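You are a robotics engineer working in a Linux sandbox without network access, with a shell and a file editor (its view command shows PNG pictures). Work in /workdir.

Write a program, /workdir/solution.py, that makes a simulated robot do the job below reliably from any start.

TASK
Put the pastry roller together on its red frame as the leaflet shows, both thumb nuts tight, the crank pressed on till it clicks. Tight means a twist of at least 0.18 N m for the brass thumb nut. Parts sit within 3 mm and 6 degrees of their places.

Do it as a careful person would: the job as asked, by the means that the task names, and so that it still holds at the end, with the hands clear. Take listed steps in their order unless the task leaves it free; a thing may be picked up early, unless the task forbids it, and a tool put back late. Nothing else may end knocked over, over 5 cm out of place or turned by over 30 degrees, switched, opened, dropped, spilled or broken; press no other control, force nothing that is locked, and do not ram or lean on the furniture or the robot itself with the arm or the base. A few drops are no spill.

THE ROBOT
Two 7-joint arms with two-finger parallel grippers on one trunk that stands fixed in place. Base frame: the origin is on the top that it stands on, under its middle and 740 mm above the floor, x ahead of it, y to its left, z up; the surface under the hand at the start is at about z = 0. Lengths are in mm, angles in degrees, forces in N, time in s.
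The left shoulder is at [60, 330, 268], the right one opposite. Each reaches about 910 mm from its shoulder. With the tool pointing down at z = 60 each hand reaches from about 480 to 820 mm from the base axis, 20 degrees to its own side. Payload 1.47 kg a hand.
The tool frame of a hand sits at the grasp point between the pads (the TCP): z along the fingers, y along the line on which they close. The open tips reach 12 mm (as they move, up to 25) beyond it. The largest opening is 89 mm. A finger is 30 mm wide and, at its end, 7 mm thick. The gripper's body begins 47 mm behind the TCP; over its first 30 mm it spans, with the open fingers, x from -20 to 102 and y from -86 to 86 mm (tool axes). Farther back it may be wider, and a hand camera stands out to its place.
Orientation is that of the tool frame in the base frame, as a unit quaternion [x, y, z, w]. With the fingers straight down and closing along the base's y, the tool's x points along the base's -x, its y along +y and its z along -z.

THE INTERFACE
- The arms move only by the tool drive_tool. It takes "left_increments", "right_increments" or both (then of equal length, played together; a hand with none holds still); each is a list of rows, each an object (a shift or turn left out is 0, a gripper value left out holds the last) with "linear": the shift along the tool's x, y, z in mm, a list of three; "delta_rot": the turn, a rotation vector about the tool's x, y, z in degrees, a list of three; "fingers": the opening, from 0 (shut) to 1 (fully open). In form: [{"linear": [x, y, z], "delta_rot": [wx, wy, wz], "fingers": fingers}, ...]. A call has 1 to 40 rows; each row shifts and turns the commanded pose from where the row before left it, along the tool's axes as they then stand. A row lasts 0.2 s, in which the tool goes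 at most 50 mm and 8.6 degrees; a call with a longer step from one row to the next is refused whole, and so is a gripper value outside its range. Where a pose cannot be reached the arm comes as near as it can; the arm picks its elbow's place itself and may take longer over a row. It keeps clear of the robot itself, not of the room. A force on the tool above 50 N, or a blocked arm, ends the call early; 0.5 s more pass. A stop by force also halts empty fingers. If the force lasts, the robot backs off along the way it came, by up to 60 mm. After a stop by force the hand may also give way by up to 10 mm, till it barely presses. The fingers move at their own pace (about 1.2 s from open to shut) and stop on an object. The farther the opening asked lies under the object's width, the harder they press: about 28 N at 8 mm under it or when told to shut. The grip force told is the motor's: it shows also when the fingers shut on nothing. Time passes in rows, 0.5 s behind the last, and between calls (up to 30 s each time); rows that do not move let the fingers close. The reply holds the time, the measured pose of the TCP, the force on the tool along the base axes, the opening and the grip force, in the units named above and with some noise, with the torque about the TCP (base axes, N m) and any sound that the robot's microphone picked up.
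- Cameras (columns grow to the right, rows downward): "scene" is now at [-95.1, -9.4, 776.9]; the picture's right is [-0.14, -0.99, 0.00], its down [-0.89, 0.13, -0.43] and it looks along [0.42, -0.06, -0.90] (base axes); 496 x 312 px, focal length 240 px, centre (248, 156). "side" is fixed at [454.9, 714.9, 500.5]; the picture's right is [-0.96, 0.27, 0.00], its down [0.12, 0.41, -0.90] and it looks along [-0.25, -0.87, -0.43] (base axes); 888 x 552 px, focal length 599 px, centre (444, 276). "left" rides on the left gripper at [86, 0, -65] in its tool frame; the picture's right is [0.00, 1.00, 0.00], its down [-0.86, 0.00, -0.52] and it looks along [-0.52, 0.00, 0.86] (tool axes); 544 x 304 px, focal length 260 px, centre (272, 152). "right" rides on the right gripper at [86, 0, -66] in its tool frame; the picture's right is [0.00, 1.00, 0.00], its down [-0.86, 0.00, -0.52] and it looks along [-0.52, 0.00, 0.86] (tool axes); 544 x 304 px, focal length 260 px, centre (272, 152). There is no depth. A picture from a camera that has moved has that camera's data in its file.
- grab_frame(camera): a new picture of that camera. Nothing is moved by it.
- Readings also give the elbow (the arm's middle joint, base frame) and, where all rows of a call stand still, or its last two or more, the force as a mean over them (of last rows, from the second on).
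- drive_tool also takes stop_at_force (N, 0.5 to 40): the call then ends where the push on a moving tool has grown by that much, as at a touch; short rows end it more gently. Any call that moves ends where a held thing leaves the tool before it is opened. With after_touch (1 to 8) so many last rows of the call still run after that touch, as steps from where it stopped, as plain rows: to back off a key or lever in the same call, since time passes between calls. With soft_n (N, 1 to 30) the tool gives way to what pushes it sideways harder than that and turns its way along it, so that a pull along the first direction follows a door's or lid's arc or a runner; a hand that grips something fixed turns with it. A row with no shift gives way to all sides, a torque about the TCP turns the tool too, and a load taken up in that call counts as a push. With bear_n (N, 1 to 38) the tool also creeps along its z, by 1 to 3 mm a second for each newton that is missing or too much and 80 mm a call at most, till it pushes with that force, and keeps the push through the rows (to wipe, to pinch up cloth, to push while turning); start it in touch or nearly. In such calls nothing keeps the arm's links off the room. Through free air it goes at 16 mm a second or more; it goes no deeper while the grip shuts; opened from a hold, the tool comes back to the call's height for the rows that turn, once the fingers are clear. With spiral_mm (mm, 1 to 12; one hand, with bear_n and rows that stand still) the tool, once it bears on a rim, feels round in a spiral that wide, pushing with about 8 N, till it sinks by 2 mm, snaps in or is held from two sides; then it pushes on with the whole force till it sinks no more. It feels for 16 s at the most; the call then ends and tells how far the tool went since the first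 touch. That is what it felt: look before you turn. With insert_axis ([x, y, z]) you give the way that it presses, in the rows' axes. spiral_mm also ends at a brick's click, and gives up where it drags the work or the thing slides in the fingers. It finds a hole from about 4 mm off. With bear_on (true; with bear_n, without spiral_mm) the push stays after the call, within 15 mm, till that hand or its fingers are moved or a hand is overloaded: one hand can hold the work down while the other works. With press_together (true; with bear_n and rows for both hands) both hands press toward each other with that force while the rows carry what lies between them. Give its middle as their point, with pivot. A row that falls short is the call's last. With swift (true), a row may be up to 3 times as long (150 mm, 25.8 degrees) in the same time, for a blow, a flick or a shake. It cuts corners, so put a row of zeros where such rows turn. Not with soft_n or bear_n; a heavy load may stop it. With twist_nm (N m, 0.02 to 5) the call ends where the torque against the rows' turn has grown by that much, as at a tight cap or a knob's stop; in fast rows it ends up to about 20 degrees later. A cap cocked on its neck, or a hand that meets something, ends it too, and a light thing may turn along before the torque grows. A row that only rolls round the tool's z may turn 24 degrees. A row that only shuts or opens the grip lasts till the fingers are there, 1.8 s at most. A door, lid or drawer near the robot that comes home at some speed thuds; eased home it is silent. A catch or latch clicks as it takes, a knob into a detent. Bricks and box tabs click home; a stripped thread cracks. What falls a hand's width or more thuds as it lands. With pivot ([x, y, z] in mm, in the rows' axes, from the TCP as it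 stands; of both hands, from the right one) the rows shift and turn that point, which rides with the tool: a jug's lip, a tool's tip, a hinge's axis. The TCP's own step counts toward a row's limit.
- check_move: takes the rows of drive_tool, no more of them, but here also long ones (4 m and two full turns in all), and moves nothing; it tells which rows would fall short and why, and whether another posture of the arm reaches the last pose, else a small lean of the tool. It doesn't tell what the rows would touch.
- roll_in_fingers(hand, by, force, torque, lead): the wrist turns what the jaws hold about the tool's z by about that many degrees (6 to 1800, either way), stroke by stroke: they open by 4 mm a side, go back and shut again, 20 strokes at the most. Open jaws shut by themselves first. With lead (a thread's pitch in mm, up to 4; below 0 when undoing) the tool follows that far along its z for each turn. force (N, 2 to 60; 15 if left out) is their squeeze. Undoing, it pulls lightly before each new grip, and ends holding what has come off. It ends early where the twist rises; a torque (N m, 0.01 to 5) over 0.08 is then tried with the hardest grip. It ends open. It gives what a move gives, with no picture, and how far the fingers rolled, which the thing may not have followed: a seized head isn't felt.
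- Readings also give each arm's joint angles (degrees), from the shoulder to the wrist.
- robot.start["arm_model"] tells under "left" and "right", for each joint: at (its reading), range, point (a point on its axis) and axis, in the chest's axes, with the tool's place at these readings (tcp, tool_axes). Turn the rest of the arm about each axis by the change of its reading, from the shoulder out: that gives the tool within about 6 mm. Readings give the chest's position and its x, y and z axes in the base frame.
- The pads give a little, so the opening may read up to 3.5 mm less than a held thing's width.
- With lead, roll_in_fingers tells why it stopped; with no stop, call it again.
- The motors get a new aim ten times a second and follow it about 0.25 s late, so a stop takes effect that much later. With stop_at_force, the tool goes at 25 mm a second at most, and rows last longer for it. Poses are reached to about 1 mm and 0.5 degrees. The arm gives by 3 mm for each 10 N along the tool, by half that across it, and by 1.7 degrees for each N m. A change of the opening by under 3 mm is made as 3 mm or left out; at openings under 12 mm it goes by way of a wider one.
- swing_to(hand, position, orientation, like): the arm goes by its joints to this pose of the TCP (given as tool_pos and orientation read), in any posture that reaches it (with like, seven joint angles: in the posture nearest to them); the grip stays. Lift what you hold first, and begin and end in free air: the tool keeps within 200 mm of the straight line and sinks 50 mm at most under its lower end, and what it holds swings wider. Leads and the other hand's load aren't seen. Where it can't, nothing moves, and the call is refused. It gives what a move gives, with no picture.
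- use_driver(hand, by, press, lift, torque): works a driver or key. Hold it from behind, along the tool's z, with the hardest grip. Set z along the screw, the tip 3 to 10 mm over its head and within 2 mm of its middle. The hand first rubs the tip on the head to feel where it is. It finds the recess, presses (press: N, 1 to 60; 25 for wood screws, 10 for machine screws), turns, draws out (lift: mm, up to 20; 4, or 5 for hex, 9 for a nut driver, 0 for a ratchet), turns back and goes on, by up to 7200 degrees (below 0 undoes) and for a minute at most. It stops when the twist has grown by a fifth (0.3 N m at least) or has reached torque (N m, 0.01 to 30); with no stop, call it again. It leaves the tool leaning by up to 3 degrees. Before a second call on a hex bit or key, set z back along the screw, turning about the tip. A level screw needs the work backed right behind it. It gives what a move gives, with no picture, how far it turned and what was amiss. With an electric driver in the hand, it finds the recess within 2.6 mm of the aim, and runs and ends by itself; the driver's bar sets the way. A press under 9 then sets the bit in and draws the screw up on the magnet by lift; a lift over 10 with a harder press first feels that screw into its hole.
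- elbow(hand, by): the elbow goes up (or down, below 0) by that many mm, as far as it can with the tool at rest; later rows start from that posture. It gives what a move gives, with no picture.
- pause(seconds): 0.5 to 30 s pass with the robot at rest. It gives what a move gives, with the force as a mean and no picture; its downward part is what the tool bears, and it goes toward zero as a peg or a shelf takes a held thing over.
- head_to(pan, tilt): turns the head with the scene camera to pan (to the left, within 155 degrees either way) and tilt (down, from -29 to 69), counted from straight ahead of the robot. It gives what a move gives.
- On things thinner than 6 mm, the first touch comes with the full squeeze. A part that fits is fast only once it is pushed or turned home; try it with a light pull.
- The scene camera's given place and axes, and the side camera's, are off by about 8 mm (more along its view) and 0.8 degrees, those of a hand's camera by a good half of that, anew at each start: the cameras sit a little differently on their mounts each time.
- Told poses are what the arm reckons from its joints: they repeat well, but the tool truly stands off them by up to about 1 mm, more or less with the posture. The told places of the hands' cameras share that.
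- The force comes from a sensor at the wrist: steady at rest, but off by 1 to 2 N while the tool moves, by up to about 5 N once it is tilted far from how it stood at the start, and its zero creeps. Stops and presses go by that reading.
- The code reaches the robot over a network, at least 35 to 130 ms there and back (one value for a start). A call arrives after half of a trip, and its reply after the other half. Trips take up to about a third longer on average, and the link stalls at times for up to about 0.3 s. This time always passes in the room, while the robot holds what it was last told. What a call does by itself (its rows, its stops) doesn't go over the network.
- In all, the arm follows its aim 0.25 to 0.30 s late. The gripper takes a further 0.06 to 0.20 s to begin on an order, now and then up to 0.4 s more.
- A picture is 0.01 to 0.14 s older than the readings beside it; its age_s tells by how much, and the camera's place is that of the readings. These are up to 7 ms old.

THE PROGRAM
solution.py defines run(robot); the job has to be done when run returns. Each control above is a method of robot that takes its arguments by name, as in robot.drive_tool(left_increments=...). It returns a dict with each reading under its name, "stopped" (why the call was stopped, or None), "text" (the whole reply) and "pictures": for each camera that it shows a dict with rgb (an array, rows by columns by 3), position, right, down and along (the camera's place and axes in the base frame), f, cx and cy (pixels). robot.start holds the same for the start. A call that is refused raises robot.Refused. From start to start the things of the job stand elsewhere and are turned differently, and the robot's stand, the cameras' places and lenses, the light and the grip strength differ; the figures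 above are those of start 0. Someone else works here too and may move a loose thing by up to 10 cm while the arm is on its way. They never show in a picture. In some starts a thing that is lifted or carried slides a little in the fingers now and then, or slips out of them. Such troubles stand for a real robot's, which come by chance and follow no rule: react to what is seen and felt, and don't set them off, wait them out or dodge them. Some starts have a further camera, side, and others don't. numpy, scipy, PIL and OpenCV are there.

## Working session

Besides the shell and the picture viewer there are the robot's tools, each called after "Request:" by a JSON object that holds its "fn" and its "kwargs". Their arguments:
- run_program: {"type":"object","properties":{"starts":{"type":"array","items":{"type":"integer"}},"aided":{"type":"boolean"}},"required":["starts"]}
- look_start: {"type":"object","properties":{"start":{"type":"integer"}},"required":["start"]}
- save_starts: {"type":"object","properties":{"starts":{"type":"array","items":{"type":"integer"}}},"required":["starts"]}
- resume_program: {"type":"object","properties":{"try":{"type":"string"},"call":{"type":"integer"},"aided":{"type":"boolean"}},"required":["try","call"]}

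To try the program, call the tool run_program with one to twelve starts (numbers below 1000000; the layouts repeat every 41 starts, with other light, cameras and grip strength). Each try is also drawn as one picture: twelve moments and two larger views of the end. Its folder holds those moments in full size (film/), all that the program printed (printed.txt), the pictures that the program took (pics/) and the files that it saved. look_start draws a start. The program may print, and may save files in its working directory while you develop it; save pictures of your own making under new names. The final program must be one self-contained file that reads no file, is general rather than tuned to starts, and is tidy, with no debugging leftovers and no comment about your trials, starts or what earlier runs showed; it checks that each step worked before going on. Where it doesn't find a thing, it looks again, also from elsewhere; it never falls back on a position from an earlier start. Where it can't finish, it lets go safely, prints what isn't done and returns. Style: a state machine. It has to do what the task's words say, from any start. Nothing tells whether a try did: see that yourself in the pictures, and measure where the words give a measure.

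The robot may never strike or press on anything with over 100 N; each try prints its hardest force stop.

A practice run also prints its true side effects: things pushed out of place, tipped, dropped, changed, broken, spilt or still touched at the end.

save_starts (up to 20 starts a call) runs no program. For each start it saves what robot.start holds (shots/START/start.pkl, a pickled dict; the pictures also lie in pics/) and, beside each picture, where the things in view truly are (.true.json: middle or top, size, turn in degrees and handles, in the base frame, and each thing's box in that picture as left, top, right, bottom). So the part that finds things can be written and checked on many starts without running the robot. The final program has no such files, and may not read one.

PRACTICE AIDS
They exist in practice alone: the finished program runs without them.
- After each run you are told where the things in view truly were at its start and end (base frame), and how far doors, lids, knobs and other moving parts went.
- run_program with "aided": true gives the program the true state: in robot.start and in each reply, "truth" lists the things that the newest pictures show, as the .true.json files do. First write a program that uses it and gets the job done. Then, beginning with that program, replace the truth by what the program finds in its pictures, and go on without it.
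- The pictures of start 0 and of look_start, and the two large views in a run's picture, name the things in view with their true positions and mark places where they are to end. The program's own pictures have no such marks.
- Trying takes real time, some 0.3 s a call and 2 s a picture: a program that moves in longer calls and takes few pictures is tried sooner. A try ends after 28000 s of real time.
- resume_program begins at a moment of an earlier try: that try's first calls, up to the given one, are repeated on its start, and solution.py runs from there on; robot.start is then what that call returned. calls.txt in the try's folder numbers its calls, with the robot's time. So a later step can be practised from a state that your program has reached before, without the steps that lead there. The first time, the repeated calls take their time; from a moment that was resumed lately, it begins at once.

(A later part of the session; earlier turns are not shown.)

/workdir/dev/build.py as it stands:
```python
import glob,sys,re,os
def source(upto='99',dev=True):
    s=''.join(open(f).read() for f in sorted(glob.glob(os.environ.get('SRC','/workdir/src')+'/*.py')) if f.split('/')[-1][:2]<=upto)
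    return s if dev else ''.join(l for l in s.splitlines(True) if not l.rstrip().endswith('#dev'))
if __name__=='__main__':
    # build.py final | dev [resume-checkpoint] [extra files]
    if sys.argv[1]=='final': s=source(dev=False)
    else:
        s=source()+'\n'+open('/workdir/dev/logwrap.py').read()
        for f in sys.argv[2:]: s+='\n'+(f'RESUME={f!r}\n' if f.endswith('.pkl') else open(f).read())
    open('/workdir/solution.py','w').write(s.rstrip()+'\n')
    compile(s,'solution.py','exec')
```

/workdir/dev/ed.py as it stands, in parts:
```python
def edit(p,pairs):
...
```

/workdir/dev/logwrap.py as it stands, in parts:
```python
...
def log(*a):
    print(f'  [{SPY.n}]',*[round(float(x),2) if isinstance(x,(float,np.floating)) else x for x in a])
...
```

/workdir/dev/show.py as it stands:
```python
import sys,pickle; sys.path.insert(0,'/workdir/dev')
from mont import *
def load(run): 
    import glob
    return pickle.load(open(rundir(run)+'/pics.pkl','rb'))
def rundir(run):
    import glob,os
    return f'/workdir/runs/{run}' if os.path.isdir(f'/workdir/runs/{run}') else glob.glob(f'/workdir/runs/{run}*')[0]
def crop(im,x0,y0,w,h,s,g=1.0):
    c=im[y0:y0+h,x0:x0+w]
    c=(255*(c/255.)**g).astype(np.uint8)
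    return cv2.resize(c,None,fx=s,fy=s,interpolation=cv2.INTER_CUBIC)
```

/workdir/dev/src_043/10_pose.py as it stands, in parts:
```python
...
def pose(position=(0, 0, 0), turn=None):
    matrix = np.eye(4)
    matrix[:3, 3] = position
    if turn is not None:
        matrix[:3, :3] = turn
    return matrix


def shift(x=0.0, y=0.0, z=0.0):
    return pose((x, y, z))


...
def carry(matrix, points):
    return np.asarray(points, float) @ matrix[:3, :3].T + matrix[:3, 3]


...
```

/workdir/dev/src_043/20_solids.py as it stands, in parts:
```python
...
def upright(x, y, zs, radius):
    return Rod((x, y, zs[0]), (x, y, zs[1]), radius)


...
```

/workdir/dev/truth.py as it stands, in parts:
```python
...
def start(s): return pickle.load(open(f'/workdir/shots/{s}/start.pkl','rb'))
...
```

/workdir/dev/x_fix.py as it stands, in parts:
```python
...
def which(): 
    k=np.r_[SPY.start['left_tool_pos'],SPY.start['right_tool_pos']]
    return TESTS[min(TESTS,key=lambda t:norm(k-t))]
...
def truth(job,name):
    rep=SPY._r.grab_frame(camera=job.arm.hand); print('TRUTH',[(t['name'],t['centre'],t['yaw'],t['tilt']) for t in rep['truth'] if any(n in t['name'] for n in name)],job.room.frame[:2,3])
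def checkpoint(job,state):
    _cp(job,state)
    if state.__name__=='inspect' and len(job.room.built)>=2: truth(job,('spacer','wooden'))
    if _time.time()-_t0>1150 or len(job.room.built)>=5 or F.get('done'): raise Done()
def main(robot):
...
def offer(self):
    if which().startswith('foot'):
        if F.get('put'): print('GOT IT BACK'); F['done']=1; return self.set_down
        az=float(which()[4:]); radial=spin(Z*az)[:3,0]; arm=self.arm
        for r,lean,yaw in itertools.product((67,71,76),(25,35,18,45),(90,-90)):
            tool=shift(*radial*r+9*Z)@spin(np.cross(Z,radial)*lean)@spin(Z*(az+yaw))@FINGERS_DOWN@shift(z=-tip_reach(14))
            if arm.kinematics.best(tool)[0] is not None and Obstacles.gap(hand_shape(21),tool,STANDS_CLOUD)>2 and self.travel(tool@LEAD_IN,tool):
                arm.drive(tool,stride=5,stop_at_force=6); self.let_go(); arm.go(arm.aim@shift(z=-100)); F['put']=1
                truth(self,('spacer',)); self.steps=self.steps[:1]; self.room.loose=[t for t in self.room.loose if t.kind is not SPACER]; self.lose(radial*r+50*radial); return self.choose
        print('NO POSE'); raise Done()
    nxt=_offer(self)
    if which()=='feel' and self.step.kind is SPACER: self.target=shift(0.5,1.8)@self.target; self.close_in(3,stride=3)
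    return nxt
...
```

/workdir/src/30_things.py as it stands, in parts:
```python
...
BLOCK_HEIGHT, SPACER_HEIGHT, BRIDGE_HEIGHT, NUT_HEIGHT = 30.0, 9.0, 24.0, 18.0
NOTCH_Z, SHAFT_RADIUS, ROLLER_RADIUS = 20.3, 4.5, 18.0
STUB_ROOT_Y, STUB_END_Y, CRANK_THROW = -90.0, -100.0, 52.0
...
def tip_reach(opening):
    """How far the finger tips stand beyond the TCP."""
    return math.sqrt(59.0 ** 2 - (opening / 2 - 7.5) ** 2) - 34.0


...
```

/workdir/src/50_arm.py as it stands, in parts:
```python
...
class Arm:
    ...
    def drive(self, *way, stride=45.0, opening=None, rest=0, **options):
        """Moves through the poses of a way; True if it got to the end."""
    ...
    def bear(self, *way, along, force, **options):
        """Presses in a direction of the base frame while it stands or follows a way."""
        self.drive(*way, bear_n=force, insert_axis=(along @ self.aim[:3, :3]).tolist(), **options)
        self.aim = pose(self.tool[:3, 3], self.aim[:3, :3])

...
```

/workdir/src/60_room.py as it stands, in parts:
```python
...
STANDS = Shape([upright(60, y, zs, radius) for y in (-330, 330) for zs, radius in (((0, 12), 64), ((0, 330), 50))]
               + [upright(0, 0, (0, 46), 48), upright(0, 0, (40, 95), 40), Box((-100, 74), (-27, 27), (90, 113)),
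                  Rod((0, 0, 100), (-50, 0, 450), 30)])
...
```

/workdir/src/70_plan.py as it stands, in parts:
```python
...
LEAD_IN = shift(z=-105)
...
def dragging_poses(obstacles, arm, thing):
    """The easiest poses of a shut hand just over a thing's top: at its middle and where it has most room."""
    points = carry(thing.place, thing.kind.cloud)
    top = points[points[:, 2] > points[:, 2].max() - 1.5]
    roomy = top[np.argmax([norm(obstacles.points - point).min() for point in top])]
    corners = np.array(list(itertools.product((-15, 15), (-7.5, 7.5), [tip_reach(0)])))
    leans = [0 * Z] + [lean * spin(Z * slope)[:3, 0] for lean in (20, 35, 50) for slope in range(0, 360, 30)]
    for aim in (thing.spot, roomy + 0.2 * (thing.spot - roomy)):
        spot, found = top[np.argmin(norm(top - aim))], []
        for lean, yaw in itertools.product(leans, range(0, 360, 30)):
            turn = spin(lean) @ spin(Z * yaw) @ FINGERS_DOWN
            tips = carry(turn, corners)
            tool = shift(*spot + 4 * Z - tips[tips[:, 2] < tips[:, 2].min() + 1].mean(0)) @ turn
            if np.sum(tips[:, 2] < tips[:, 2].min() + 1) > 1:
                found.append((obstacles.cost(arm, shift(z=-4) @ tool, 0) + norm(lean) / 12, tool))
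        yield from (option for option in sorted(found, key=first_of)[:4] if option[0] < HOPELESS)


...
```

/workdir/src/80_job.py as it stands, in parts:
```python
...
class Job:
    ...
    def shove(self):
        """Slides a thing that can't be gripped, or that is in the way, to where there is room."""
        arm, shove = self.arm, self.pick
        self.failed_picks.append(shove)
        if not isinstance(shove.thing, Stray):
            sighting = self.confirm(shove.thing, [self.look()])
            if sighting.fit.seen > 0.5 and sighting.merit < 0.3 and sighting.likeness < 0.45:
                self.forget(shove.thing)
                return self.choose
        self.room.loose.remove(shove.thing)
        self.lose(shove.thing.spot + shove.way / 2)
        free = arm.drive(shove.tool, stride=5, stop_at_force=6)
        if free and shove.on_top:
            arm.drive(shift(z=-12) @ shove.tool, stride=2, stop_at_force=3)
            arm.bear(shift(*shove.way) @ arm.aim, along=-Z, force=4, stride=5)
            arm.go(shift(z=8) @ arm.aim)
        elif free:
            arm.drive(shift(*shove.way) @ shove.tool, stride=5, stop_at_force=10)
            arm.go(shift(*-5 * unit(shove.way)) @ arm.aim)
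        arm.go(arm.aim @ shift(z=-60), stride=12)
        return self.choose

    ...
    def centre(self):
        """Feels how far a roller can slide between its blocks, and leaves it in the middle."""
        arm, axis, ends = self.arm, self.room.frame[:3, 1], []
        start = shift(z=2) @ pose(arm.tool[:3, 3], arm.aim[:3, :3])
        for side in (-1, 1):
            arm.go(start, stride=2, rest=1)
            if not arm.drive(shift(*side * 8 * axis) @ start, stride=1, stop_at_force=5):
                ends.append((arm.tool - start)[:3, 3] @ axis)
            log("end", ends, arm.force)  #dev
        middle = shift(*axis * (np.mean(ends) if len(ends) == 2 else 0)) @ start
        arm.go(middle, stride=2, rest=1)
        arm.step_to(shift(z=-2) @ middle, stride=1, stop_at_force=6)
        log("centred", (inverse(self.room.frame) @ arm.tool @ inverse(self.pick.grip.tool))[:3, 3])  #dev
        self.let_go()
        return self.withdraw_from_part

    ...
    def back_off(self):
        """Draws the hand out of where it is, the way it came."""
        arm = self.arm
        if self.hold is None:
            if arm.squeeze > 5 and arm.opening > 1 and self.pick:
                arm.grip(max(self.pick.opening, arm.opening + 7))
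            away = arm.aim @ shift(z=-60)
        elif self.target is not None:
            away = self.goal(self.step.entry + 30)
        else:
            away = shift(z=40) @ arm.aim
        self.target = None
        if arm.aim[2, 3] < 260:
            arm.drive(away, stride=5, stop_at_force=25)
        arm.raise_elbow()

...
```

```bash
cd /workdir; for n in 16 22; do echo "=== $n"; grep -vE "sighting|travel|review|TEXT stopped in row .*force on the tool changed" runs/045_start$n/out.txt | cut -c1-210 | tail -n +4 | head -130; done
```

```text
=== 16
  [43] frame [340.14 -60.22   0.  ] 0.18 0.84 [-2.96 -0.   -6.44  0.57  0.03 -0.11] [ 4.43  0.54 -3.13  0.3  -0.02 -0.02]
[43] t=61 == choose (left spacer)
  [43] try left spacer True right 0.01 [462.87  19.73   4.5 ] [-0.  0. -1.] 32 
[46] t=71 == approach (left spacer)
  [47] confirm spacer [463.51  19.02   4.44] [ 0.63 -0.7  -0.03 -0.   -0.    0.01] [0.95 0.95 0.96 0.9  1.   0.85 1.  ]
  [49] confirm spacer [463.75  18.82   4.39] [ 0.17 -0.13 -0.06 -0.    0.    0.01] [0.92 0.92 0.96 0.88 1.   0.87 1.  ]
  [51] at grasp [-0.32  0.1  -0.  ] [ 0.2 -0.2  0.2]
[51] t=77 == grasp (left spacer)
  [54] gripped 14.1 [0.3 0.  0.2] [-0.24 -0.37 -0.01  0.   -0.    0.22] [0.88 0.6  0.33]
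  [54] aside [0. 0. 0.]
  [57] load 14.1 [0.86 0.86] [-0.86  0.98 -0.75] [-0.86  0.98 -0.75]
[57] t=82 == offer (left spacer)
TRUTH [('roller spacer', [49.0, 38.0, 5.0], 35.0, 0), ('roller spacer', [141.0, 182.0, 5.0], 108.0, 0)] [340.14 -60.22]
[65] t=100 == choose (left spacer)
[65] t=100 == find (left spacer)
  [72] TEXT right hand out of reach, approached as far as the arm can: row 1
  [75] TEXT left hand out of reach, approached as far as the arm can: row 1
  [77] TEXT left hand out of reach, approached as far as the arm can: row 1
  [78] stray blue [140.29 183.82  10.  ] 39 1.0
[78] t=125 == choose (left spacer)
  [78] try left spacer False right 31.6 [49.83 38.18  4.5 ] [-0.66 -0.38 -0.64] 0 [147.22  85.     0.  ]
  [84] TEXT right hand out of reach, approached as far as the arm can: row 1
[84] t=150 == shove (left spacer)
  [85] confirm spacer [50.21 38.15  4.14] [ 0.58 -0.01 -0.19 -0.   -0.    0.28] [0.88 0.88 0.91 0.74 1.   0.94 0.9 ]
[90] t=166 == choose (left spacer)
[90] t=166 == find (left spacer)
  [96] TEXT left hand out of reach, approached as far as the arm can: row 1
  [98] TEXT left hand out of reach, approached as far as the arm can: row 1
  [104] stray blue [140.  182.5  10. ] 42 1.0
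[104] t=194 == choose (left spacer)
  [104] try left spacer False right 27.2 [56.64 44.3   4.5 ] [-0.5  -0.36 -0.79] 73.5 
[109] t=212 == approach (left spacer)
  [110] confirm spacer [56.86 44.49  4.16] [ 0.44  0.32 -0.19 -0.    0.   -0.26] [0.9  0.9  0.95 0.7  1.   0.91 0.9 ]
  [112] confirm spacer [55.96 44.56  4.03] [-0.33  0.12 -0.22  0.   -0.    0.19] [0.91 0.91 0.94 0.71 1.   0.87 0.81]
  [114] at grasp [-0.35  0.08  0.41] [ 0.3 -0.6 -0.5]
[114] t=218 == grasp (left spacer)
  [117] gripped 54.7 [ 0.1 -0.5 -0.2] [-0.5   0.33 -0.05 -0.   -0.   -0.15] [0.92 0.56 0.77]
  [117] aside [0. 0. 0.]
  [119] TEXT right hand out of reach, approached as far as the arm can: row 1 (row 1: the arm would meet the robot's body; short by 15.0 mm and 0.0 degrees)
left spacer: the right arm: a pose is out of reach
[119] t=223 == recover (left spacer)
  [120] TEXT right hand out of reach, approached as far as the arm can: row 1 (row 1: the arm would meet the robot's body; short by 4.0 mm and 0.0 degrees)
  [121] load 54.7 [0.87 0.87] [-0.09  0.16 -0.63] [-0.09  0.16 -0.63]
[121] t=224 == set_down (left spacer)
  [122] check: right hand would fall short: row 1 (row 1: the arm would meet the robot's body; short by 147.0 mm and 0.0 degrees; another posture of the arm reaches the last pose)
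  [123] check: right hand would fall short: row 1 (row 1: the arm would meet the robot's body; short by 147.0 mm and 0.0 degrees; another posture of the arm reaches the last pose)
  [124] check: right hand would fall short: row 1 (row 1: the arm would meet the robot's body; short by 147.0 mm and 0.0 degrees; another posture of the arm reaches the last pose)
  [125] check: right hand would fall short: row 1 (row 1: the arm would meet the robot's body; short by 147.0 mm and 0.0 degrees; another posture of the arm reaches the last pose)
  [126] check: right hand would fall short: row 1, 2, 10, 11, 12, 13, 14, 15, 16, 17, 18 (row 1: the arm would meet the robot's body; short by 192.0 mm and 0.0 degrees; another posture of the arm reaches the la
  [127] check: right hand would fall short: row 1, 2, 12, 13, 14, 15, 16, 17, 18 (row 1: the arm would meet the robot's body; short by 147.0 mm and 0.0 degrees; another posture of the arm reaches the last pose)
  [128] check: right hand would fall short: row 1 (row 1: the arm would meet the robot's body; short by 147.0 mm and 0.0 degrees; another posture of the arm reaches the last pose)
  [129] check: right hand would fall short: row 1 (row 1: the arm would meet the robot's body; short by 147.0 mm and 0.0 degrees; another posture of the arm reaches the last pose)
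  [130] check: right hand would fall short: row 1 (row 1: the arm would meet the robot's body; short by 147.0 mm and 0.0 degrees; another posture of the arm reaches the last pose)
  [131] check: right hand would fall short: row 1 (row 1: the arm would meet the robot's body; short by 147.0 mm and 0.0 degrees; another posture of the arm reaches the last pose)
  [132] check: right hand would fall short: row 1 (row 1: the arm would meet the robot's body; short by 147.0 mm and 0.0 degrees; another posture of the arm reaches the last pose)
  [133] check: right hand would fall short: row 1 (row 1: the arm would meet the robot's body; short by 147.0 mm and 0.0 degrees; another posture of the arm reaches the last pose)
  [134] check: right hand would fall short: row 1 (row 1: the arm would meet the robot's body; short by 192.0 mm and 0.0 degrees; another posture of the arm reaches the last pose)
  [135] check: right hand would fall short: row 1 (row 1: the arm would meet the robot's body; short by 192.0 mm and 0.0 degrees; another posture of the arm reaches the last pose)
  [136] check: right hand would fall short: row 1 (row 1: the arm would meet the robot's body; short by 192.0 mm and 0.0 degrees; another posture of the arm reaches the last pose)
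  [137] check: right hand would fall short: row 1 (row 1: the arm would meet the robot's body; short by 192.0 mm and 0.0 degrees; another posture of the arm reaches the last pose)
  [138] check: right hand would fall short: row 1, 2 (row 1: the arm would meet the robot's body; short by 192.0 mm and 0.0 degrees; another posture of the arm reaches the last pose)
  [139] check: right hand would fall short: row 1, 2 (row 1: the arm would meet the robot's body; short by 192.0 mm and 0.0 degrees; another posture of the arm reaches the last pose)
  [140] check: right hand would fall short: row 1, 2 (row 1: the arm would meet the robot's body; short by 147.0 mm and 0.0 degrees; another posture of the arm reaches the last pose)
  [141] check: right hand would fall short: row 1, 2 (row 1: the arm would meet the robot's body; short by 147.0 mm and 0.0 degrees; another posture of the arm reaches the last pose)
  [142] check: right hand would fall short: row 1, 2, 3, 4, 5, 6, 14, 15 (row 1: the arm would meet the robot's body; short by 192.0 mm and 0.0 degrees; another posture of the arm reaches the last pose)
  [143] check: right hand would fall short: row 1, 2, 14, 15 (row 1: the arm would meet the robot's body; short by 147.0 mm and 0.0 degrees; another posture of the arm reaches the last pose)
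  [144] check: right hand would fall short: row 1 (row 1: the arm would meet the robot's body; short by 147.0 mm and 0.0 degrees; another posture of the arm reaches the last pose)
  [145] check: right hand would fall short: row 1 (row 1: the arm would meet the robot's body; short by 147.0 mm and 0.0 degrees; another posture of the arm reaches the last pose)
[145] t=224 == let_down (left spacer)
[149] t=253 == choose (left spacer)
[149] t=253 == find (left spacer)
  [155] TEXT left hand out of reach, approached as far as the arm can: row 1
  [157] TEXT left hand out of reach, approached as far as the arm can: row 1
  [163] TEXT left hand out of reach, approached as far as the arm can: row 1
  [164] stray blue [127.5 177.5  10. ] 20 1.0
[164] t=283 == choose (left spacer)
  [164] try left spacer False right 27.76 [56.64 45.57  4.5 ] [-0.71 -0.5  -0.5 ] 73.5 
  [170] TEXT right hand out of reach, approached as far as the arm can: row 1
[170] t=302 == approach (left spacer)
  [171] confirm spacer [57.67 44.59  4.22] [ 1.1  -0.92 -0.15 -0.    0.   -0.23] [0.94 0.94 0.95 0.85 1.   0.91 1.  ]
  [173] confirm spacer [57.57 44.83  4.11] [-0.1   0.14 -0.24 -0.    0.    0.26] [0.93 0.93 0.96 0.87 1.   0.86 1.  ]
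  [175] at grasp [-0.17  0.7  -0.1 ] [ 0.3 -0.6 -0.3]
[175] t=308 == grasp (left spacer)
  [178] gripped 54.7 [ 0.4 -0.5 -0.3] [ 0.18 -0.37  0.02  0.   -0.   -0.14] [0.9  0.9  0.81]
  [178] aside [0. 0. 0.]
  [181] load 54.7 [0.85 0.85] [-1.04 -0.16  6.93] [-1.04 -0.16  6.93]
  [181]   SLID -0.16 6.93
[181] t=313 == set_down (left spacer)
  [184] load 54.7 [0.9 0.9] [-0.25 -0.32  1.92] [-0.25 -0.32  1.92]
  [186] set down [-0.39  0.72 -0.47] [-0.2 -0.6  0.5]
[189] t=326 == choose (left spacer)
  [189] try left spacer True right 2.88 [180.   90.    4.5] [-0. -0. -1.] 32 
[192] t=332 == approach (left spacer)
  [193] confirm spacer [180.9   91.21   4.49] [ 0.89  1.21 -0.01  0.   -0.    0.07] [0.91 0.91 0.92 0.84 1.   0.88 1.  ]
  [195] confirm spacer [180.52  91.22   4.31] [-0.23  0.02 -0.1   0.   -0.    0.08] [0.91 0.91 0.92 0.78 1.   0.89 1.  ]
  [197] at grasp [-0.44  0.53  0.4 ] [0.1 0.  0.6]
[197] t=338 == grasp (left spacer)
  [200] gripped 14.1 [-0.1  0.1  0.5] [-0.46  0.47 -0.02  0.    0.    0.21] [0.84 0.62 0.32]
  [200] aside [0. 0. 0.]
  [203] load 14.1 [0.88 0.88] [-1.14  1.34 -0.81] [-1.14  1.34 -0.81]
[203] t=343 == offer (left spacer)
GOT IT BACK
[203] t=343 == set_down (left spacer)
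DONE
clock 342.9 real 696 cpu 48
=== 22
  [21] TEXT left hand out of reach, approached as far as the arm can: row 1
  [40] TEXT right hand out of reach, approached as far as the arm can: row 1
  [44] TEXT right hand out of reach, approached as far as the arm can: row 1
  [46] TEXT right hand out of reach, approached as far as the arm can: row 1
  [47] frame [ 340.08 -259.93   -0.  ] -0.02 0.86 [-2.74  3.09 -2.38 -0.43 -0.16  0.01] [ 1.   -1.26 -3.95 -0.11  0.28  0.25]
[47] t=60 == choose (left spacer)
  [47] try left spacer True right 0.13 [346.88 -99.87   4.5 ] [-0. -0. -1.] 32 
[51] t=72 == approach (left spacer)
  [52] confirm spacer [ 347.09 -100.99    4.42] [ 0.21 -1.12 -0.04  0.   -0.    0.08] [0.86 0.86 0.94 0.54 1.   0.86 1.  ]
  [54] confirm spacer [ 347.06 -101.12    4.54] [-0.02 -0.06  0.01 -0.    0.    0.01] [0.83 0.83 0.94 0.53 1.   0.9  1.  ]
  [56] at grasp [ 0.85 -0.16  0.1 ] [ 0.   0.2 -0.1]
[56] t=78 == grasp (left spacer)
  [59] gripped 14.0 [0.1 0.2 0. ] [-0.24 -0.48  0.   -0.   -0.    0.27] [0.67 0.57 0.31]
  [59] aside [0. 0. 0.]
  [62] load 14.0 [0.76 0.76] [-0.87  0.75 -1.67] [-0.87  0.75 -1.67]
[62] t=83 == offer (left spacer)
TRUTH [('roller spacer', [193.0, 43.0, 5.0], 81.0, 0), ('roller spacer', [52.0, -43.0, 5.0], -41.0, 0)] [ 340.08 -259.93]
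[70] t=104 == choose (left spacer)
[70] t=104 == find (left spacer)
  [73] TEXT right hand out of reach, approached as far as the arm can: row 1
[79] t=115 == choose (left spacer)
  [79] try left spacer False left 27.24 [ 51.96 -42.43   4.5 ] [-0.46  0.41 -0.79] 73.5 
  [82] TEXT right hand out of reach, approached as far as the arm can: row 1
  [84] check: left hand would fall short: row 17 (row 17: the arm would meet the robot's body; short by 19.0 mm and 0.0 degrees; no clear posture reaches the last pose from here; it does with the tool turned by
  [85] check: left hand would fall short: row 17 (row 17: the arm would meet the robot's body; short by 19.0 mm and 0.0 degrees; no clear posture reaches the last pose from here; it does with the tool turned by
  [86] check: left hand would fall short: row 16 (row 16: the arm would meet the robot's body; short by 19.0 mm and 0.0 degrees; no clear posture reaches the last pose from here; it does with the tool turned by
  [87] check: left hand would fall short: row 16 (row 16: the arm would meet the robot's body; short by 19.0 mm and 0.0 degrees; no clear posture reaches the last pose from here; it does with the tool turned by
  [88] check: left hand would fall short: row 16 (row 16: the arm would meet the robot's body; short by 19.0 mm and 0.0 degrees; no clear posture reaches the last pose from here; it does with the tool turned by
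  [89] check: left hand would fall short: row 16 (row 16: the arm would meet the robot's body; short by 19.0 mm and 0.0 degrees; no clear posture reaches the last pose from here; it does with the tool turned by
  [89] try left spacer False right 29.43 [ 51.96 -42.43   4.5 ] [-0.46  0.41 -0.79] 73.5 
  [90] check: right hand would fall short: row 19 (row 19: the arm would meet the robot's body; short by 20.0 mm and 0.0 degrees; no clear posture reaches the last pose from here; it does with the tool turned b
  [91] check: right hand would fall short: row 19 (row 19: the arm would meet the robot's body; short by 20.0 mm and 0.0 degrees; no clear posture reaches the last pose from here; it does with the tool turned b
  [92] check: right hand would fall short: row 19 (row 19: the arm would meet the robot's body; short by 20.0 mm and 0.0 degrees; no clear posture reaches the last pose from here; it does with the tool turned b
  [93] check: right hand would fall short: row 19 (row 19: the arm would meet the robot's body; short by 20.0 mm and 0.0 degrees; no clear posture reaches the last pose from here; it does with the tool turned b
  [94] check: right hand would fall short: row 19 (row 19: the arm would meet the robot's body; short by 20.0 mm and 0.0 degrees; no clear posture reaches the last pose from here; it does with the tool turned b
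  [94] try left spacer False left 33.16 [ 51.96 -42.43   4.5 ] [-0.65  0.58 -0.5 ] 73.5 
  [95] check: left hand would fall short: row 24 (row 24: the arm would meet the robot's body; short by 7.0 mm and 0.0 degrees; no clear posture reaches the last pose from here; it does with the tool turned by 
  [96] check: left hand would fall short: row 24 (row 24: the arm would meet the robot's body; short by 7.0 mm and 0.0 degrees; no clear posture reaches the last pose from here; it does with the tool turned by 
  [97] check: left hand would fall short: row 25 (row 25: the arm would meet the robot's body; short by 7.0 mm and 0.0 degrees; no clear posture reaches the last pose from here; it does with the tool turned by 
  [98] check: left hand would fall short: row 25 (row 25: the arm would meet the robot's body; short by 7.0 mm and 0.0 degrees; no clear posture reaches the last pose from here; it does with the tool turned by 
  [99] check: left hand would fall short: row 25 (row 25: the arm would meet the robot's body; short by 7.0 mm and 0.0 degrees; no clear posture reaches the last pose from here; it does with the tool turned by 
  [100] check: left hand would fall short: row 25 (row 25: the arm would meet the robot's body; short by 7.0 mm and 0.0 degrees; no clear posture reaches the last pose from here; it does with the tool turned by
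  [100] try left spacer False left 22.77 [ 51.96 -42.43   4.5 ] [-0.47  0.28 -0.84] 0 [144.96 144.96   0.  ]
  [104] TEXT left hand out of reach, approached as far as the arm can: row 1
[104] t=145 == shove (left spacer)
  [105] confirm spacer [ 51.51 -42.01   4.26] [-0.35  0.31 -0.13  0.    0.    0.13] [0.91 0.91 0.96 0.69 1.   0.92 0.89]
[109] t=155 == choose (left spacer)
[109] t=155 == find (left spacer)
  [112] TEXT left hand out of reach, approached as far as the arm can: row 1
  [117] stray blue [195.   42.5  10. ] 36 1.0
[117] t=165 == choose (left spacer)
  [117] try left spacer False left 36.64 [ 60.44 -25.56   4.5 ] [-0.77  0.   -0.64] 0 [147.22 -85.     0.  ]
  [120] TEXT left hand out of reach, approached as far as the arm can: row 1
  [122] TEXT left hand out of reach, approached as far as the arm can: row 1
[122] t=183 == shove (left spacer)
  [123] confirm spacer [ 61.09 -25.06   4.34] [ 0.7   0.53 -0.08  0.    0.    0.1 ] [0.9  0.9  0.94 0.69 1.   0.87 0.96]
[128] t=200 == choose (left spacer)
[128] t=200 == find (left spacer)
  [132] TEXT left hand out of reach, approached as far as the arm can: row 1
  [140] TEXT right hand out of reach, approached as far as the arm can: row 1
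  [141] stray blue [194.8   43.78  10.  ] 43 1.0
[141] t=223 == choose (left spacer)
  [141] try left spacer False left 22.97 [ 67.58 -29.92   4.5 ] [-0.48  0.26 -0.84] 0 [ 97.5  168.87   0.  ]
  [145] TEXT right hand out of reach, approached as far as the arm can: row 1
  [149] TEXT left hand out of reach, approached as far as the arm can: row 1
[149] t=251 == shove (left spacer)
  [150] confirm spacer [ 66.62 -29.13   4.31] [-0.86  0.7  -0.1  -0.    0.   -0.51] [0.91 0.91 0.96 0.69 1.   0.92 0.93]
[154] t=261 == choose (left spacer)
[154] t=261 == find (left spacer)
  [157] TEXT left hand out of reach, approached as far as the arm can: row 1
  [162] stray blue [187.5  42.5  10. ] 27 1.0
[162] t=271 == choose (left spacer)
  [162] try left spacer False left 29.64 [ 70.68 -12.75   4.5 ] [-0.57  0.   -0.82] 0 [160.   0.   0.]
[165] t=289 == shove (left spacer)
  [166] confirm spacer [ 70.39 -12.93   4.3 ] [-0.15 -0.17 -0.1  -0.    0.   -0.56] [0.92 0.92 0.96 0.75 1.   0.93 0.92]
[171] t=306 == choose (left spacer)
[171] t=306 == find (left spacer)
  [178] stray blue [195.   42.5  10. ] 37 1.0
[178] t=315 == choose (left spacer)
  [178] try left spacer False right 29.56 [ 71.22 -13.26   4.5 ] [-0.57 -0.   -0.82] 0 [170.   0.   0.]
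[183] t=342 == shove (left spacer)
  [184] confirm spacer [ 70.86 -14.3    4.35] [-0.26 -1.01 -0.08 -0.    0.   -1.62] [0.84 0.84 0.9  0.59 1.   0.88 0.92]
[189] t=358 == choose (left spacer)
[189] t=358 == find (left spacer)
  [197] TEXT right hand out of reach, approached as far as the arm can: row 1
  [198] stray blue [194.8  43.6  10. ] 42 1.0
[198] t=369 == choose (left spacer)
  [198] try left spacer False right 29.7 [ 70.66 -16.99   4.5 ] [-0.77  0.   -0.64] 0 [170.   0.   0.]
[201] t=387 == shove (left spacer)
  [202] confirm spacer [ 70.47 -16.82   4.22] [-0.01  0.11 -0.15  0.    0.   -1.58] [0.79 0.79 0.84 0.56 1.   0.91 0.94]
[207] t=404 == choose (left spacer)
[207] t=404 == find (left spacer)
  [215] TEXT right hand out of reach, approached as far as the arm can: row 1
  [216] stray blue [192.4  44.3  10. ] 38 1.0
[216] t=421 == choose (left spacer)
  [216] try left spacer False left 27.4 [ 74.87 -19.13   4.5 ] [-0.55  0.27 -0.79] 73.5 
  [220] TEXT right hand out of reach, approached as far as the arm can: row 1
[223] t=441 == approach (left spacer)
  [224] confirm spacer [ 74.59 -19.     4.31] [-0.17  0.07 -0.11  0.    0.   -1.06] [0.91 0.91 0.96 0.71 1.   0.92 0.94]
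  [226] confirm spacer [ 74.47 -18.88   4.65] [ 0.13 -0.04  0.18  0.    0.    0.  ] [0.9  0.9  0.92 0.68 1.   0.92 0.9 ]
  [228] at grasp [ 0.3  -0.93  0.54] [0.  0.  0.3]
[228] t=446 == grasp (left spacer)
  [231] gripped 54.8 [ 0.  -0.2  0.5] [-1.29  0.46  0.02  0.   -0.    0.3 ] [0.87 0.75 0.76]
  [231] aside [0. 0. 0.]
  [233] TEXT left hand out of reach, approached as far as the arm can: row 1 (row 1: the arm would meet the robot's body; short by 15.0 mm and 0.0 degrees)
left spacer: the left arm: a pose is out of reach
[233] t=452 == recover (left spacer)
  [234] TEXT left hand out of reach, approached as far as the arm can: row 1 (row 1: the arm would meet the robot's body; short by 5.0 mm and 0.0 degrees)
  [235] TEXT left hand out of reach, approached as far as the arm can: row 1
  [236] load 54.8 [0.84 0.84] [ 0.43 -0.33  0.52] [ 0.43 -0.33  0.52]
[236] t=454 == set_down (left spacer)
  [237] check: left hand would fall short: row 1, 2 (row 1: the arm would meet the robot's body; short by 147.0 mm and 0.0 degrees; another posture of the arm reaches the last pose)
  [238] check: left hand would fall short: row 1, 2 (row 1: the arm would meet the robot's body; short by 147.0 mm and 0.0 degrees; another posture of the arm reaches the last pose)
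  [239] check: left hand would fall short: row 1, 2, 3 (row 1: the arm would meet the robot's body; short by 147.0 mm and 0.0 degrees; another posture of the arm reaches the last pose)
  [240] check: left hand would fall short: row 1, 2 (row 1: the arm would meet the robot's body; short by 147.0 mm and 0.0 degrees; another posture of the arm reaches the last pose)
  [241] check: left hand would fall short: row 1, 2, 3, 4, 5, 6, 7, 8, 9, 10, 11 (row 1: the arm would meet the robot's body; short by 191.0 mm and 0.0 degrees; another posture of the arm reaches the last pose)
  [242] check: left hand would fall short: row 1, 2, 3, 4, 5, 6, 7, 8 (row 1: the arm would meet the robot's body; short by 147.0 mm and 0.0 degrees; another posture of the arm reaches the last pose)
  [243] check: left hand would fall short: row 1, 2 (row 1: the arm would meet the robot's body; short by 147.0 mm and 0.0 degrees; another posture of the arm reaches the last pose)
  [244] check: left hand would fall short: row 1, 2 (row 1: the arm would meet the robot's body; short by 147.0 mm and 0.0 degrees; another posture of the arm reaches the last pose)
  [245] check: left hand would fall short: row 1, 2, 3, 4 (row 1: the arm would meet the robot's body; short by 191.0 mm and 0.0 degrees; another posture of the arm reaches the last pose)
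  [246] check: left hand would fall short: row 1, 2, 3 (row 1: the arm would meet the robot's body; short by 147.0 mm and 0.0 degrees; another posture of the arm reaches the last pose)
  [247] check: left hand would fall short: row 1, 2, 3 (row 1: the arm would meet the robot's body; short by 147.0 mm and 0.0 degrees; another posture of the arm reaches the last pose)
  [248] check: left hand would fall short: row 1, 2 (row 1: the arm would meet the robot's body; short by 147.0 mm and 0.0 degrees; another posture of the arm reaches the last pose)
  [249] check: left hand would fall short: row 1, 2, 3, 4, 5, 6, 7, 8 (row 1: the arm would meet the robot's body; short by 191.0 mm and 0.0 degrees; another posture of the arm reaches the last pose)
  [250] check: left hand would fall short: row 1, 2, 3, 4, 5, 6, 7 (row 1: the arm would meet the robot's body; short by 147.0 mm and 0.0 degrees; another posture of the arm reaches the last pose)
  [251] check: left hand would fall short: row 1, 2, 3, 4, 5, 6 (row 1: the arm would meet the robot's body; short by 147.0 mm and 0.0 degrees; another posture of the arm reaches the last pose)
  [252] check: left hand would fall short: row 1, 2, 3, 4, 5, 6 (row 1: the arm would meet the robot's body; short by 147.0 mm and 0.0 degrees; another posture of the arm reaches the last pose)
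  [253] check: left hand would fall short: row 1, 2 (row 1: the arm would meet the robot's body; short by 147.0 mm and 0.0 degrees; another posture of the arm reaches the last pose)
  [254] check: left hand would fall short: row 1, 2 (row 1: the arm would meet the robot's body; short by 147.0 mm and 0.0 degrees; another posture of the arm reaches the last pose)
  [255] check: left hand would fall short: row 1, 2, 3, 4, 5 (row 1: the arm would meet the robot's body; short by 147.0 mm and 0.0 degrees; another posture of the arm reaches the last pose)
```

```bash
cd /workdir; grep " end " runs/045_start7/out.txt runs/045_start18/out.txt | cut -c1-160; python3 - <<'E'
exec(open('/workdir/dev/lab.py').read())
for run,h,rng in (('045_start16','right',range(85,91)),('045_start22','left',range(123,129)),('045_start22','left',range(166,172)),('045_start22','right',range(184,190)),('045_start22','right',range(202,208)),('045_start7','left',range(188,194))):
    L=pickle.load(open(f'/workdir/runs/{run}/log.pkl','rb')); print(run)
    for n,name,kw,rd,t in L:
        if n in rng and name=='drive_tool':
            T=pose(rd[h+'_tool_pos'],Rotation.from_quat(rd[h+'_orientation']).as_matrix())
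            c=carry(T,np.array(list(itertools.product((-15,15),(-7.5,7.5),[tip_reach(0)]))))
            print(n,len(kw[h+'_increments']),{k:np.round(v,2) for k,v in kw.items() if 'incr' not in k},'tcp',T[:3,3],'low',c[c[:,2]<c[:,2].min()+1].mean(0),'x',T[:3,0],'F',rd[h+'_contact_force'],(rd['stopped'] or '')[:22])
E
```

```text
runs/045_start7/out.txt:  [189] end [] [ 0.5  4.1 -1.3]
runs/045_start7/out.txt:  [191] end [np.float64(0.1984477887634967)] [ 0.4 -0.9 -1.6]
runs/045_start18/out.txt:  [127] end [np.float64(-3.699692566536171)] [ 0.5  0.6 -1.8]
runs/045_start18/out.txt:  [129] end [np.float64(-3.699692566536171), np.float64(1.1008703953753607)] [ 0.2 -0.2 -2.4]
045_start16
86 22 {'stop_at_force': np.int64(6)} tcp [55.7 64.1 34. ] low [43.58 57.14 12.5 ] x [ 0.5  -0.87 -0.  ] F [0.1, -0.7, -0.1] 
87 6 {'stop_at_force': np.int64(3)} tcp [55.8 64.1 28.9] low [43.68 57.14  7.4 ] x [ 0.5  -0.87 -0.  ] F [0.1, -0.7, 0.2] stopped in row 4 (righ
88 34 {'bear_n': np.int64(4), 'insert_axis': array([ 0.  , -0.77,  0.64])} tcp [201.6 149.5  21.2] low [189.48 142.54  -0.3 ] x [ 0.5  -0.87 -0.  ] F [-2.3, -0.7, 3.7] 
89 1 {} tcp [201.9 148.9  27.5] low [189.8  141.98   5.98] x [ 0.5  -0.87 -0.  ] F [0.0, -0.4, -0.2] 
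90 6 {} tcp [241.2 172.2  65.9] low [229.09 165.25  44.4 ] x [ 0.5  -0.87 -0.  ] F [0.3, -0.6, -0.4] 
045_start22
124 21 {'stop_at_force': np.int64(6)} tcp [ 86.6 -13.5  40.1] low [ 77.43 -13.39  12.86] x [-0.64  0.    0.77] F [0.2, -0.1, 0.6] 
125 6 {'stop_at_force': np.int64(3)} tcp [ 87.3 -14.   35.8] low [ 78.13 -13.94   8.56] x [-0.64 -0.    0.77] F [0.7, 0.0, 1.3] stopped in row 5 (left
126 34 {'bear_n': np.int64(4), 'insert_axis': array([-0.77, -0.  ,  0.64])} tcp [234.1 -98.6  26.7] low [224.93 -98.54  -0.54] x [-0.64 -0.    0.77] F [0.2, 0.6, 1.3] 
127 1 {} tcp [234.2 -98.6  33.7] low [225.08 -98.54   6.44] x [-0.64 -0.    0.77] F [0.1, 0.2, 0.4] 
128 6 {} tcp [280.4 -98.1  72.8] low [271.28 -98.04  45.54] x [-0.64 -0.    0.77] F [0.3, 0.3, 0.6] 
045_start22
167 22 {'stop_at_force': np.int64(6)} tcp [87.1  2.1 41. ] low [85.31  2.03 12.31] x [ 0.82 -0.01 -0.57] F [0.1, 0.1, 0.2] 
168 6 {'stop_at_force': np.int64(3)} tcp [88.   1.9 36.9] low [86.21  1.83  8.21] x [ 0.82 -0.01 -0.57] F [0.4, -0.2, 1.1] stopped in row 4 (left
169 32 {'bear_n': np.int64(4), 'insert_axis': array([ 0.57, -0.  ,  0.82])} tcp [248.4   0.7  29.4] low [246.96   0.63   0.69] x [ 0.83 -0.01 -0.56] F [-1.4, -0.1, 4.3] 
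170 1 {} tcp [248.4   0.9  36.9] low [246.85   0.73   8.2 ] x [ 0.82 -0.01 -0.57] F [0.1, 0.1, 0.4] 
171 6 {} tcp [281.9  -0.2  86. ] low [280.27  -0.37  57.3 ] x [ 0.82 -0.01 -0.57] F [0.0, 0.0, 0.5] 
045_start22
185 21 {'stop_at_force': np.int64(6)} tcp [87.6  0.2 41.3] low [85.81  0.26 12.61] x [ 0.82 -0.02 -0.57] F [0.4, 0.5, 0.4] 
186 6 {'stop_at_force': np.int64(3)} tcp [88.3  0.7 37.5] low [86.51  0.76  8.81] x [ 0.82 -0.02 -0.57] F [0.8, 0.6, 0.9] stopped in row 4 (righ
187 34 {'bear_n': np.int64(4), 'insert_axis': array([0.57, 0.  , 0.82])} tcp [259.3  -0.3  29. ] low [257.98  -0.25   0.28] x [ 0.83 -0.02 -0.56] F [-0.7, 1.2, 4.0] 
188 1 {} tcp [258.7  -0.9  36.4] low [257.02  -0.86   7.7 ] x [ 0.82 -0.02 -0.57] F [0.9, 0.5, 0.0] 
189 6 {} tcp [293.8  -1.9  85.6] low [292.12  -1.86  56.9 ] x [ 0.82 -0.02 -0.57] F [0.5, 0.6, 0.1] 
045_start22
203 21 {'stop_at_force': np.int64(6)} tcp [100.2  -3.5  34. ] low [86.23 -3.2  12.5 ] x [-0.02 -1.    0.  ] F [0.6, 0.6, 0.2] 
204 6 {'stop_at_force': np.int64(3)} tcp [100.8  -3.1  28.4] low [86.83 -2.8   6.9 ] x [-0.02 -1.    0.  ] F [0.7, 1.0, 1.4] stopped in row 5 (righ
205 34 {'bear_n': np.int64(4), 'insert_axis': array([-0.  , -0.77,  0.64])} tcp [268.4  -4.2  20.4] low [254.33  -3.95  -1.03] x [-0.02 -1.    0.  ] F [-2.8, -0.5, 6.2] 
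206 1 {} tcp [269.3  -4.4  28.3] low [255.42  -4.07   6.74] x [-0.02 -1.    0.  ] F [0.4, 0.5, 0.6] 
207 6 {} tcp [315.5  -6.   66. ] low [301.59  -5.69  44.46] x [-0.03 -1.    0.  ] F [0.5, 0.5, 0.1] 
045_start7
188 3 {} tcp [339.  -70.3  98.2] low [339.14 -70.51  73.68] x [-0.   -1.    0.01] F [1.6, -4.6, -2.7] 
189 9 {'stop_at_force': np.int64(5)} tcp [339.2 -75.1  97. ] low [339.23 -75.07  72.48] x [ 0. -1. -0.] F [0.5, 4.1, -1.3] 
190 6 {} tcp [338.9 -70.1  97.8] low [338.97 -70.24  73.28] x [-0.   -1.    0.01] F [1.5, -2.8, -2.1] 
191 8 {'stop_at_force': np.int64(5)} tcp [338.9 -70.   98.2] low [339.07 -70.17  73.68] x [-0.   -1.    0.01] F [0.4, -0.9, -1.6] stopped in row 4 (left
192 2 {} tcp [339.  -70.2  97.2] low [338.83 -70.1   72.68] x [-0. -1. -0.] F [0.7, -1.3, -1.5] 
193 4 {'stop_at_force': np.int64(6)} tcp [339.1 -70.7  95.8] low [338.93 -70.67  71.28] x [-0. -1. -0.] F [0.5, -1.0, -1.1] 
```

```bash
cd /workdir; python3 - <<'E'
exec(open('/workdir/dev/ed.py').read())
edit('60_room.py',[("upright(0, 0, (0, 46), 48)","upright(0, 0, (0, 46), 46)")])
edit('70_plan.py',[("roomy + 0.2 * (thing.spot - roomy)","roomy + 0.3 * (thing.spot - roomy)")])
edit('30_things.py',[("NOTCH_Z, SHAFT_RADIUS, ROLLER_RADIUS = 20.3, 4.5, 18.0","NOTCH_Z, SHAFT_RADIUS, ROLLER_RADIUS, ROLLER_PLAY = 20.3, 4.5, 18.0, 2.4")])
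edit('80_job.py',[
("""            arm.bear(shift(*shove.way) @ arm.aim, along=-Z, force=4, stride=5)
""","""            arm.bear(*[arm.aim] * 6, shift(*shove.way) @ arm.aim, along=-Z, force=4, stride=6)
"""),
("""arm, axis, ends = self.arm""","""arm, axis, middles = self.arm"""),
("""            if not arm.drive(shift(*side * 8 * axis) @ start, stride=1, stop_at_force=5):
                ends.append((arm.tool - start)[:3, 3] @ axis)
            log("end", ends, arm.force)  #dev
        middle = shift(*axis * (np.mean(ends) if len(ends) == 2 else 0)) @ start
""","""            if not arm.drive(shift(*side * 12 * axis) @ start, stride=1, stop_at_force=5):
                middles.append((arm.tool - start)[:3, 3] @ axis - side * ROLLER_PLAY)
            log("end", middles, arm.force)  #dev
        middle = shift(*axis * np.mean(middles or [0])) @ start
"""),
("""        if arm.aim[2, 3] < 260:
            arm.drive(away, stride=5, stop_at_force=25)
""","""        if arm.aim[2, 3] < 260 and not arm.drive(away, stride=5, stop_at_force=25) and arm.short:
            arm.drive(arm.aim @ LEAD_IN, stride=5, stop_at_force=25)
"""),
])
exec(open('/workdir/dev/lab.py').read())
T={16:'foot37',22:'foot-40',18:'foot15',3:'foot-60',25:'foot50',7:'foot-25'}
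m={tuple(np.round(start(n)['left_tool_pos']).tolist()+np.round(start(n)['right_tool_pos']).tolist()):t for n,t in T.items()}
s=open('/workdir/dev/x_fix.py').read(); s='TESTS='+repr(m)+s[s.index('\n'):]
s=s.replace("_time.time()-_t0>1150","_time.time()-_t0>560").replace("if state.__name__=='inspect' and len(job.room.built)>=2: truth(job,('spacer','wooden'))","if F.get('prev')=='shove': truth(job,('spacer',))\n    F['prev']=state.__name__").replace("(67,71,76),(25,35,18,45)","(65,69,75),(25,35,45)").replace("STANDS_CLOUD)>2","STANDS_CLOUD)>3")
open('/workdir/dev/x_fix.py','w').write(s)
E
python3 dev/build.py dev dev/x_fix.py
```

```text
(no output)
```

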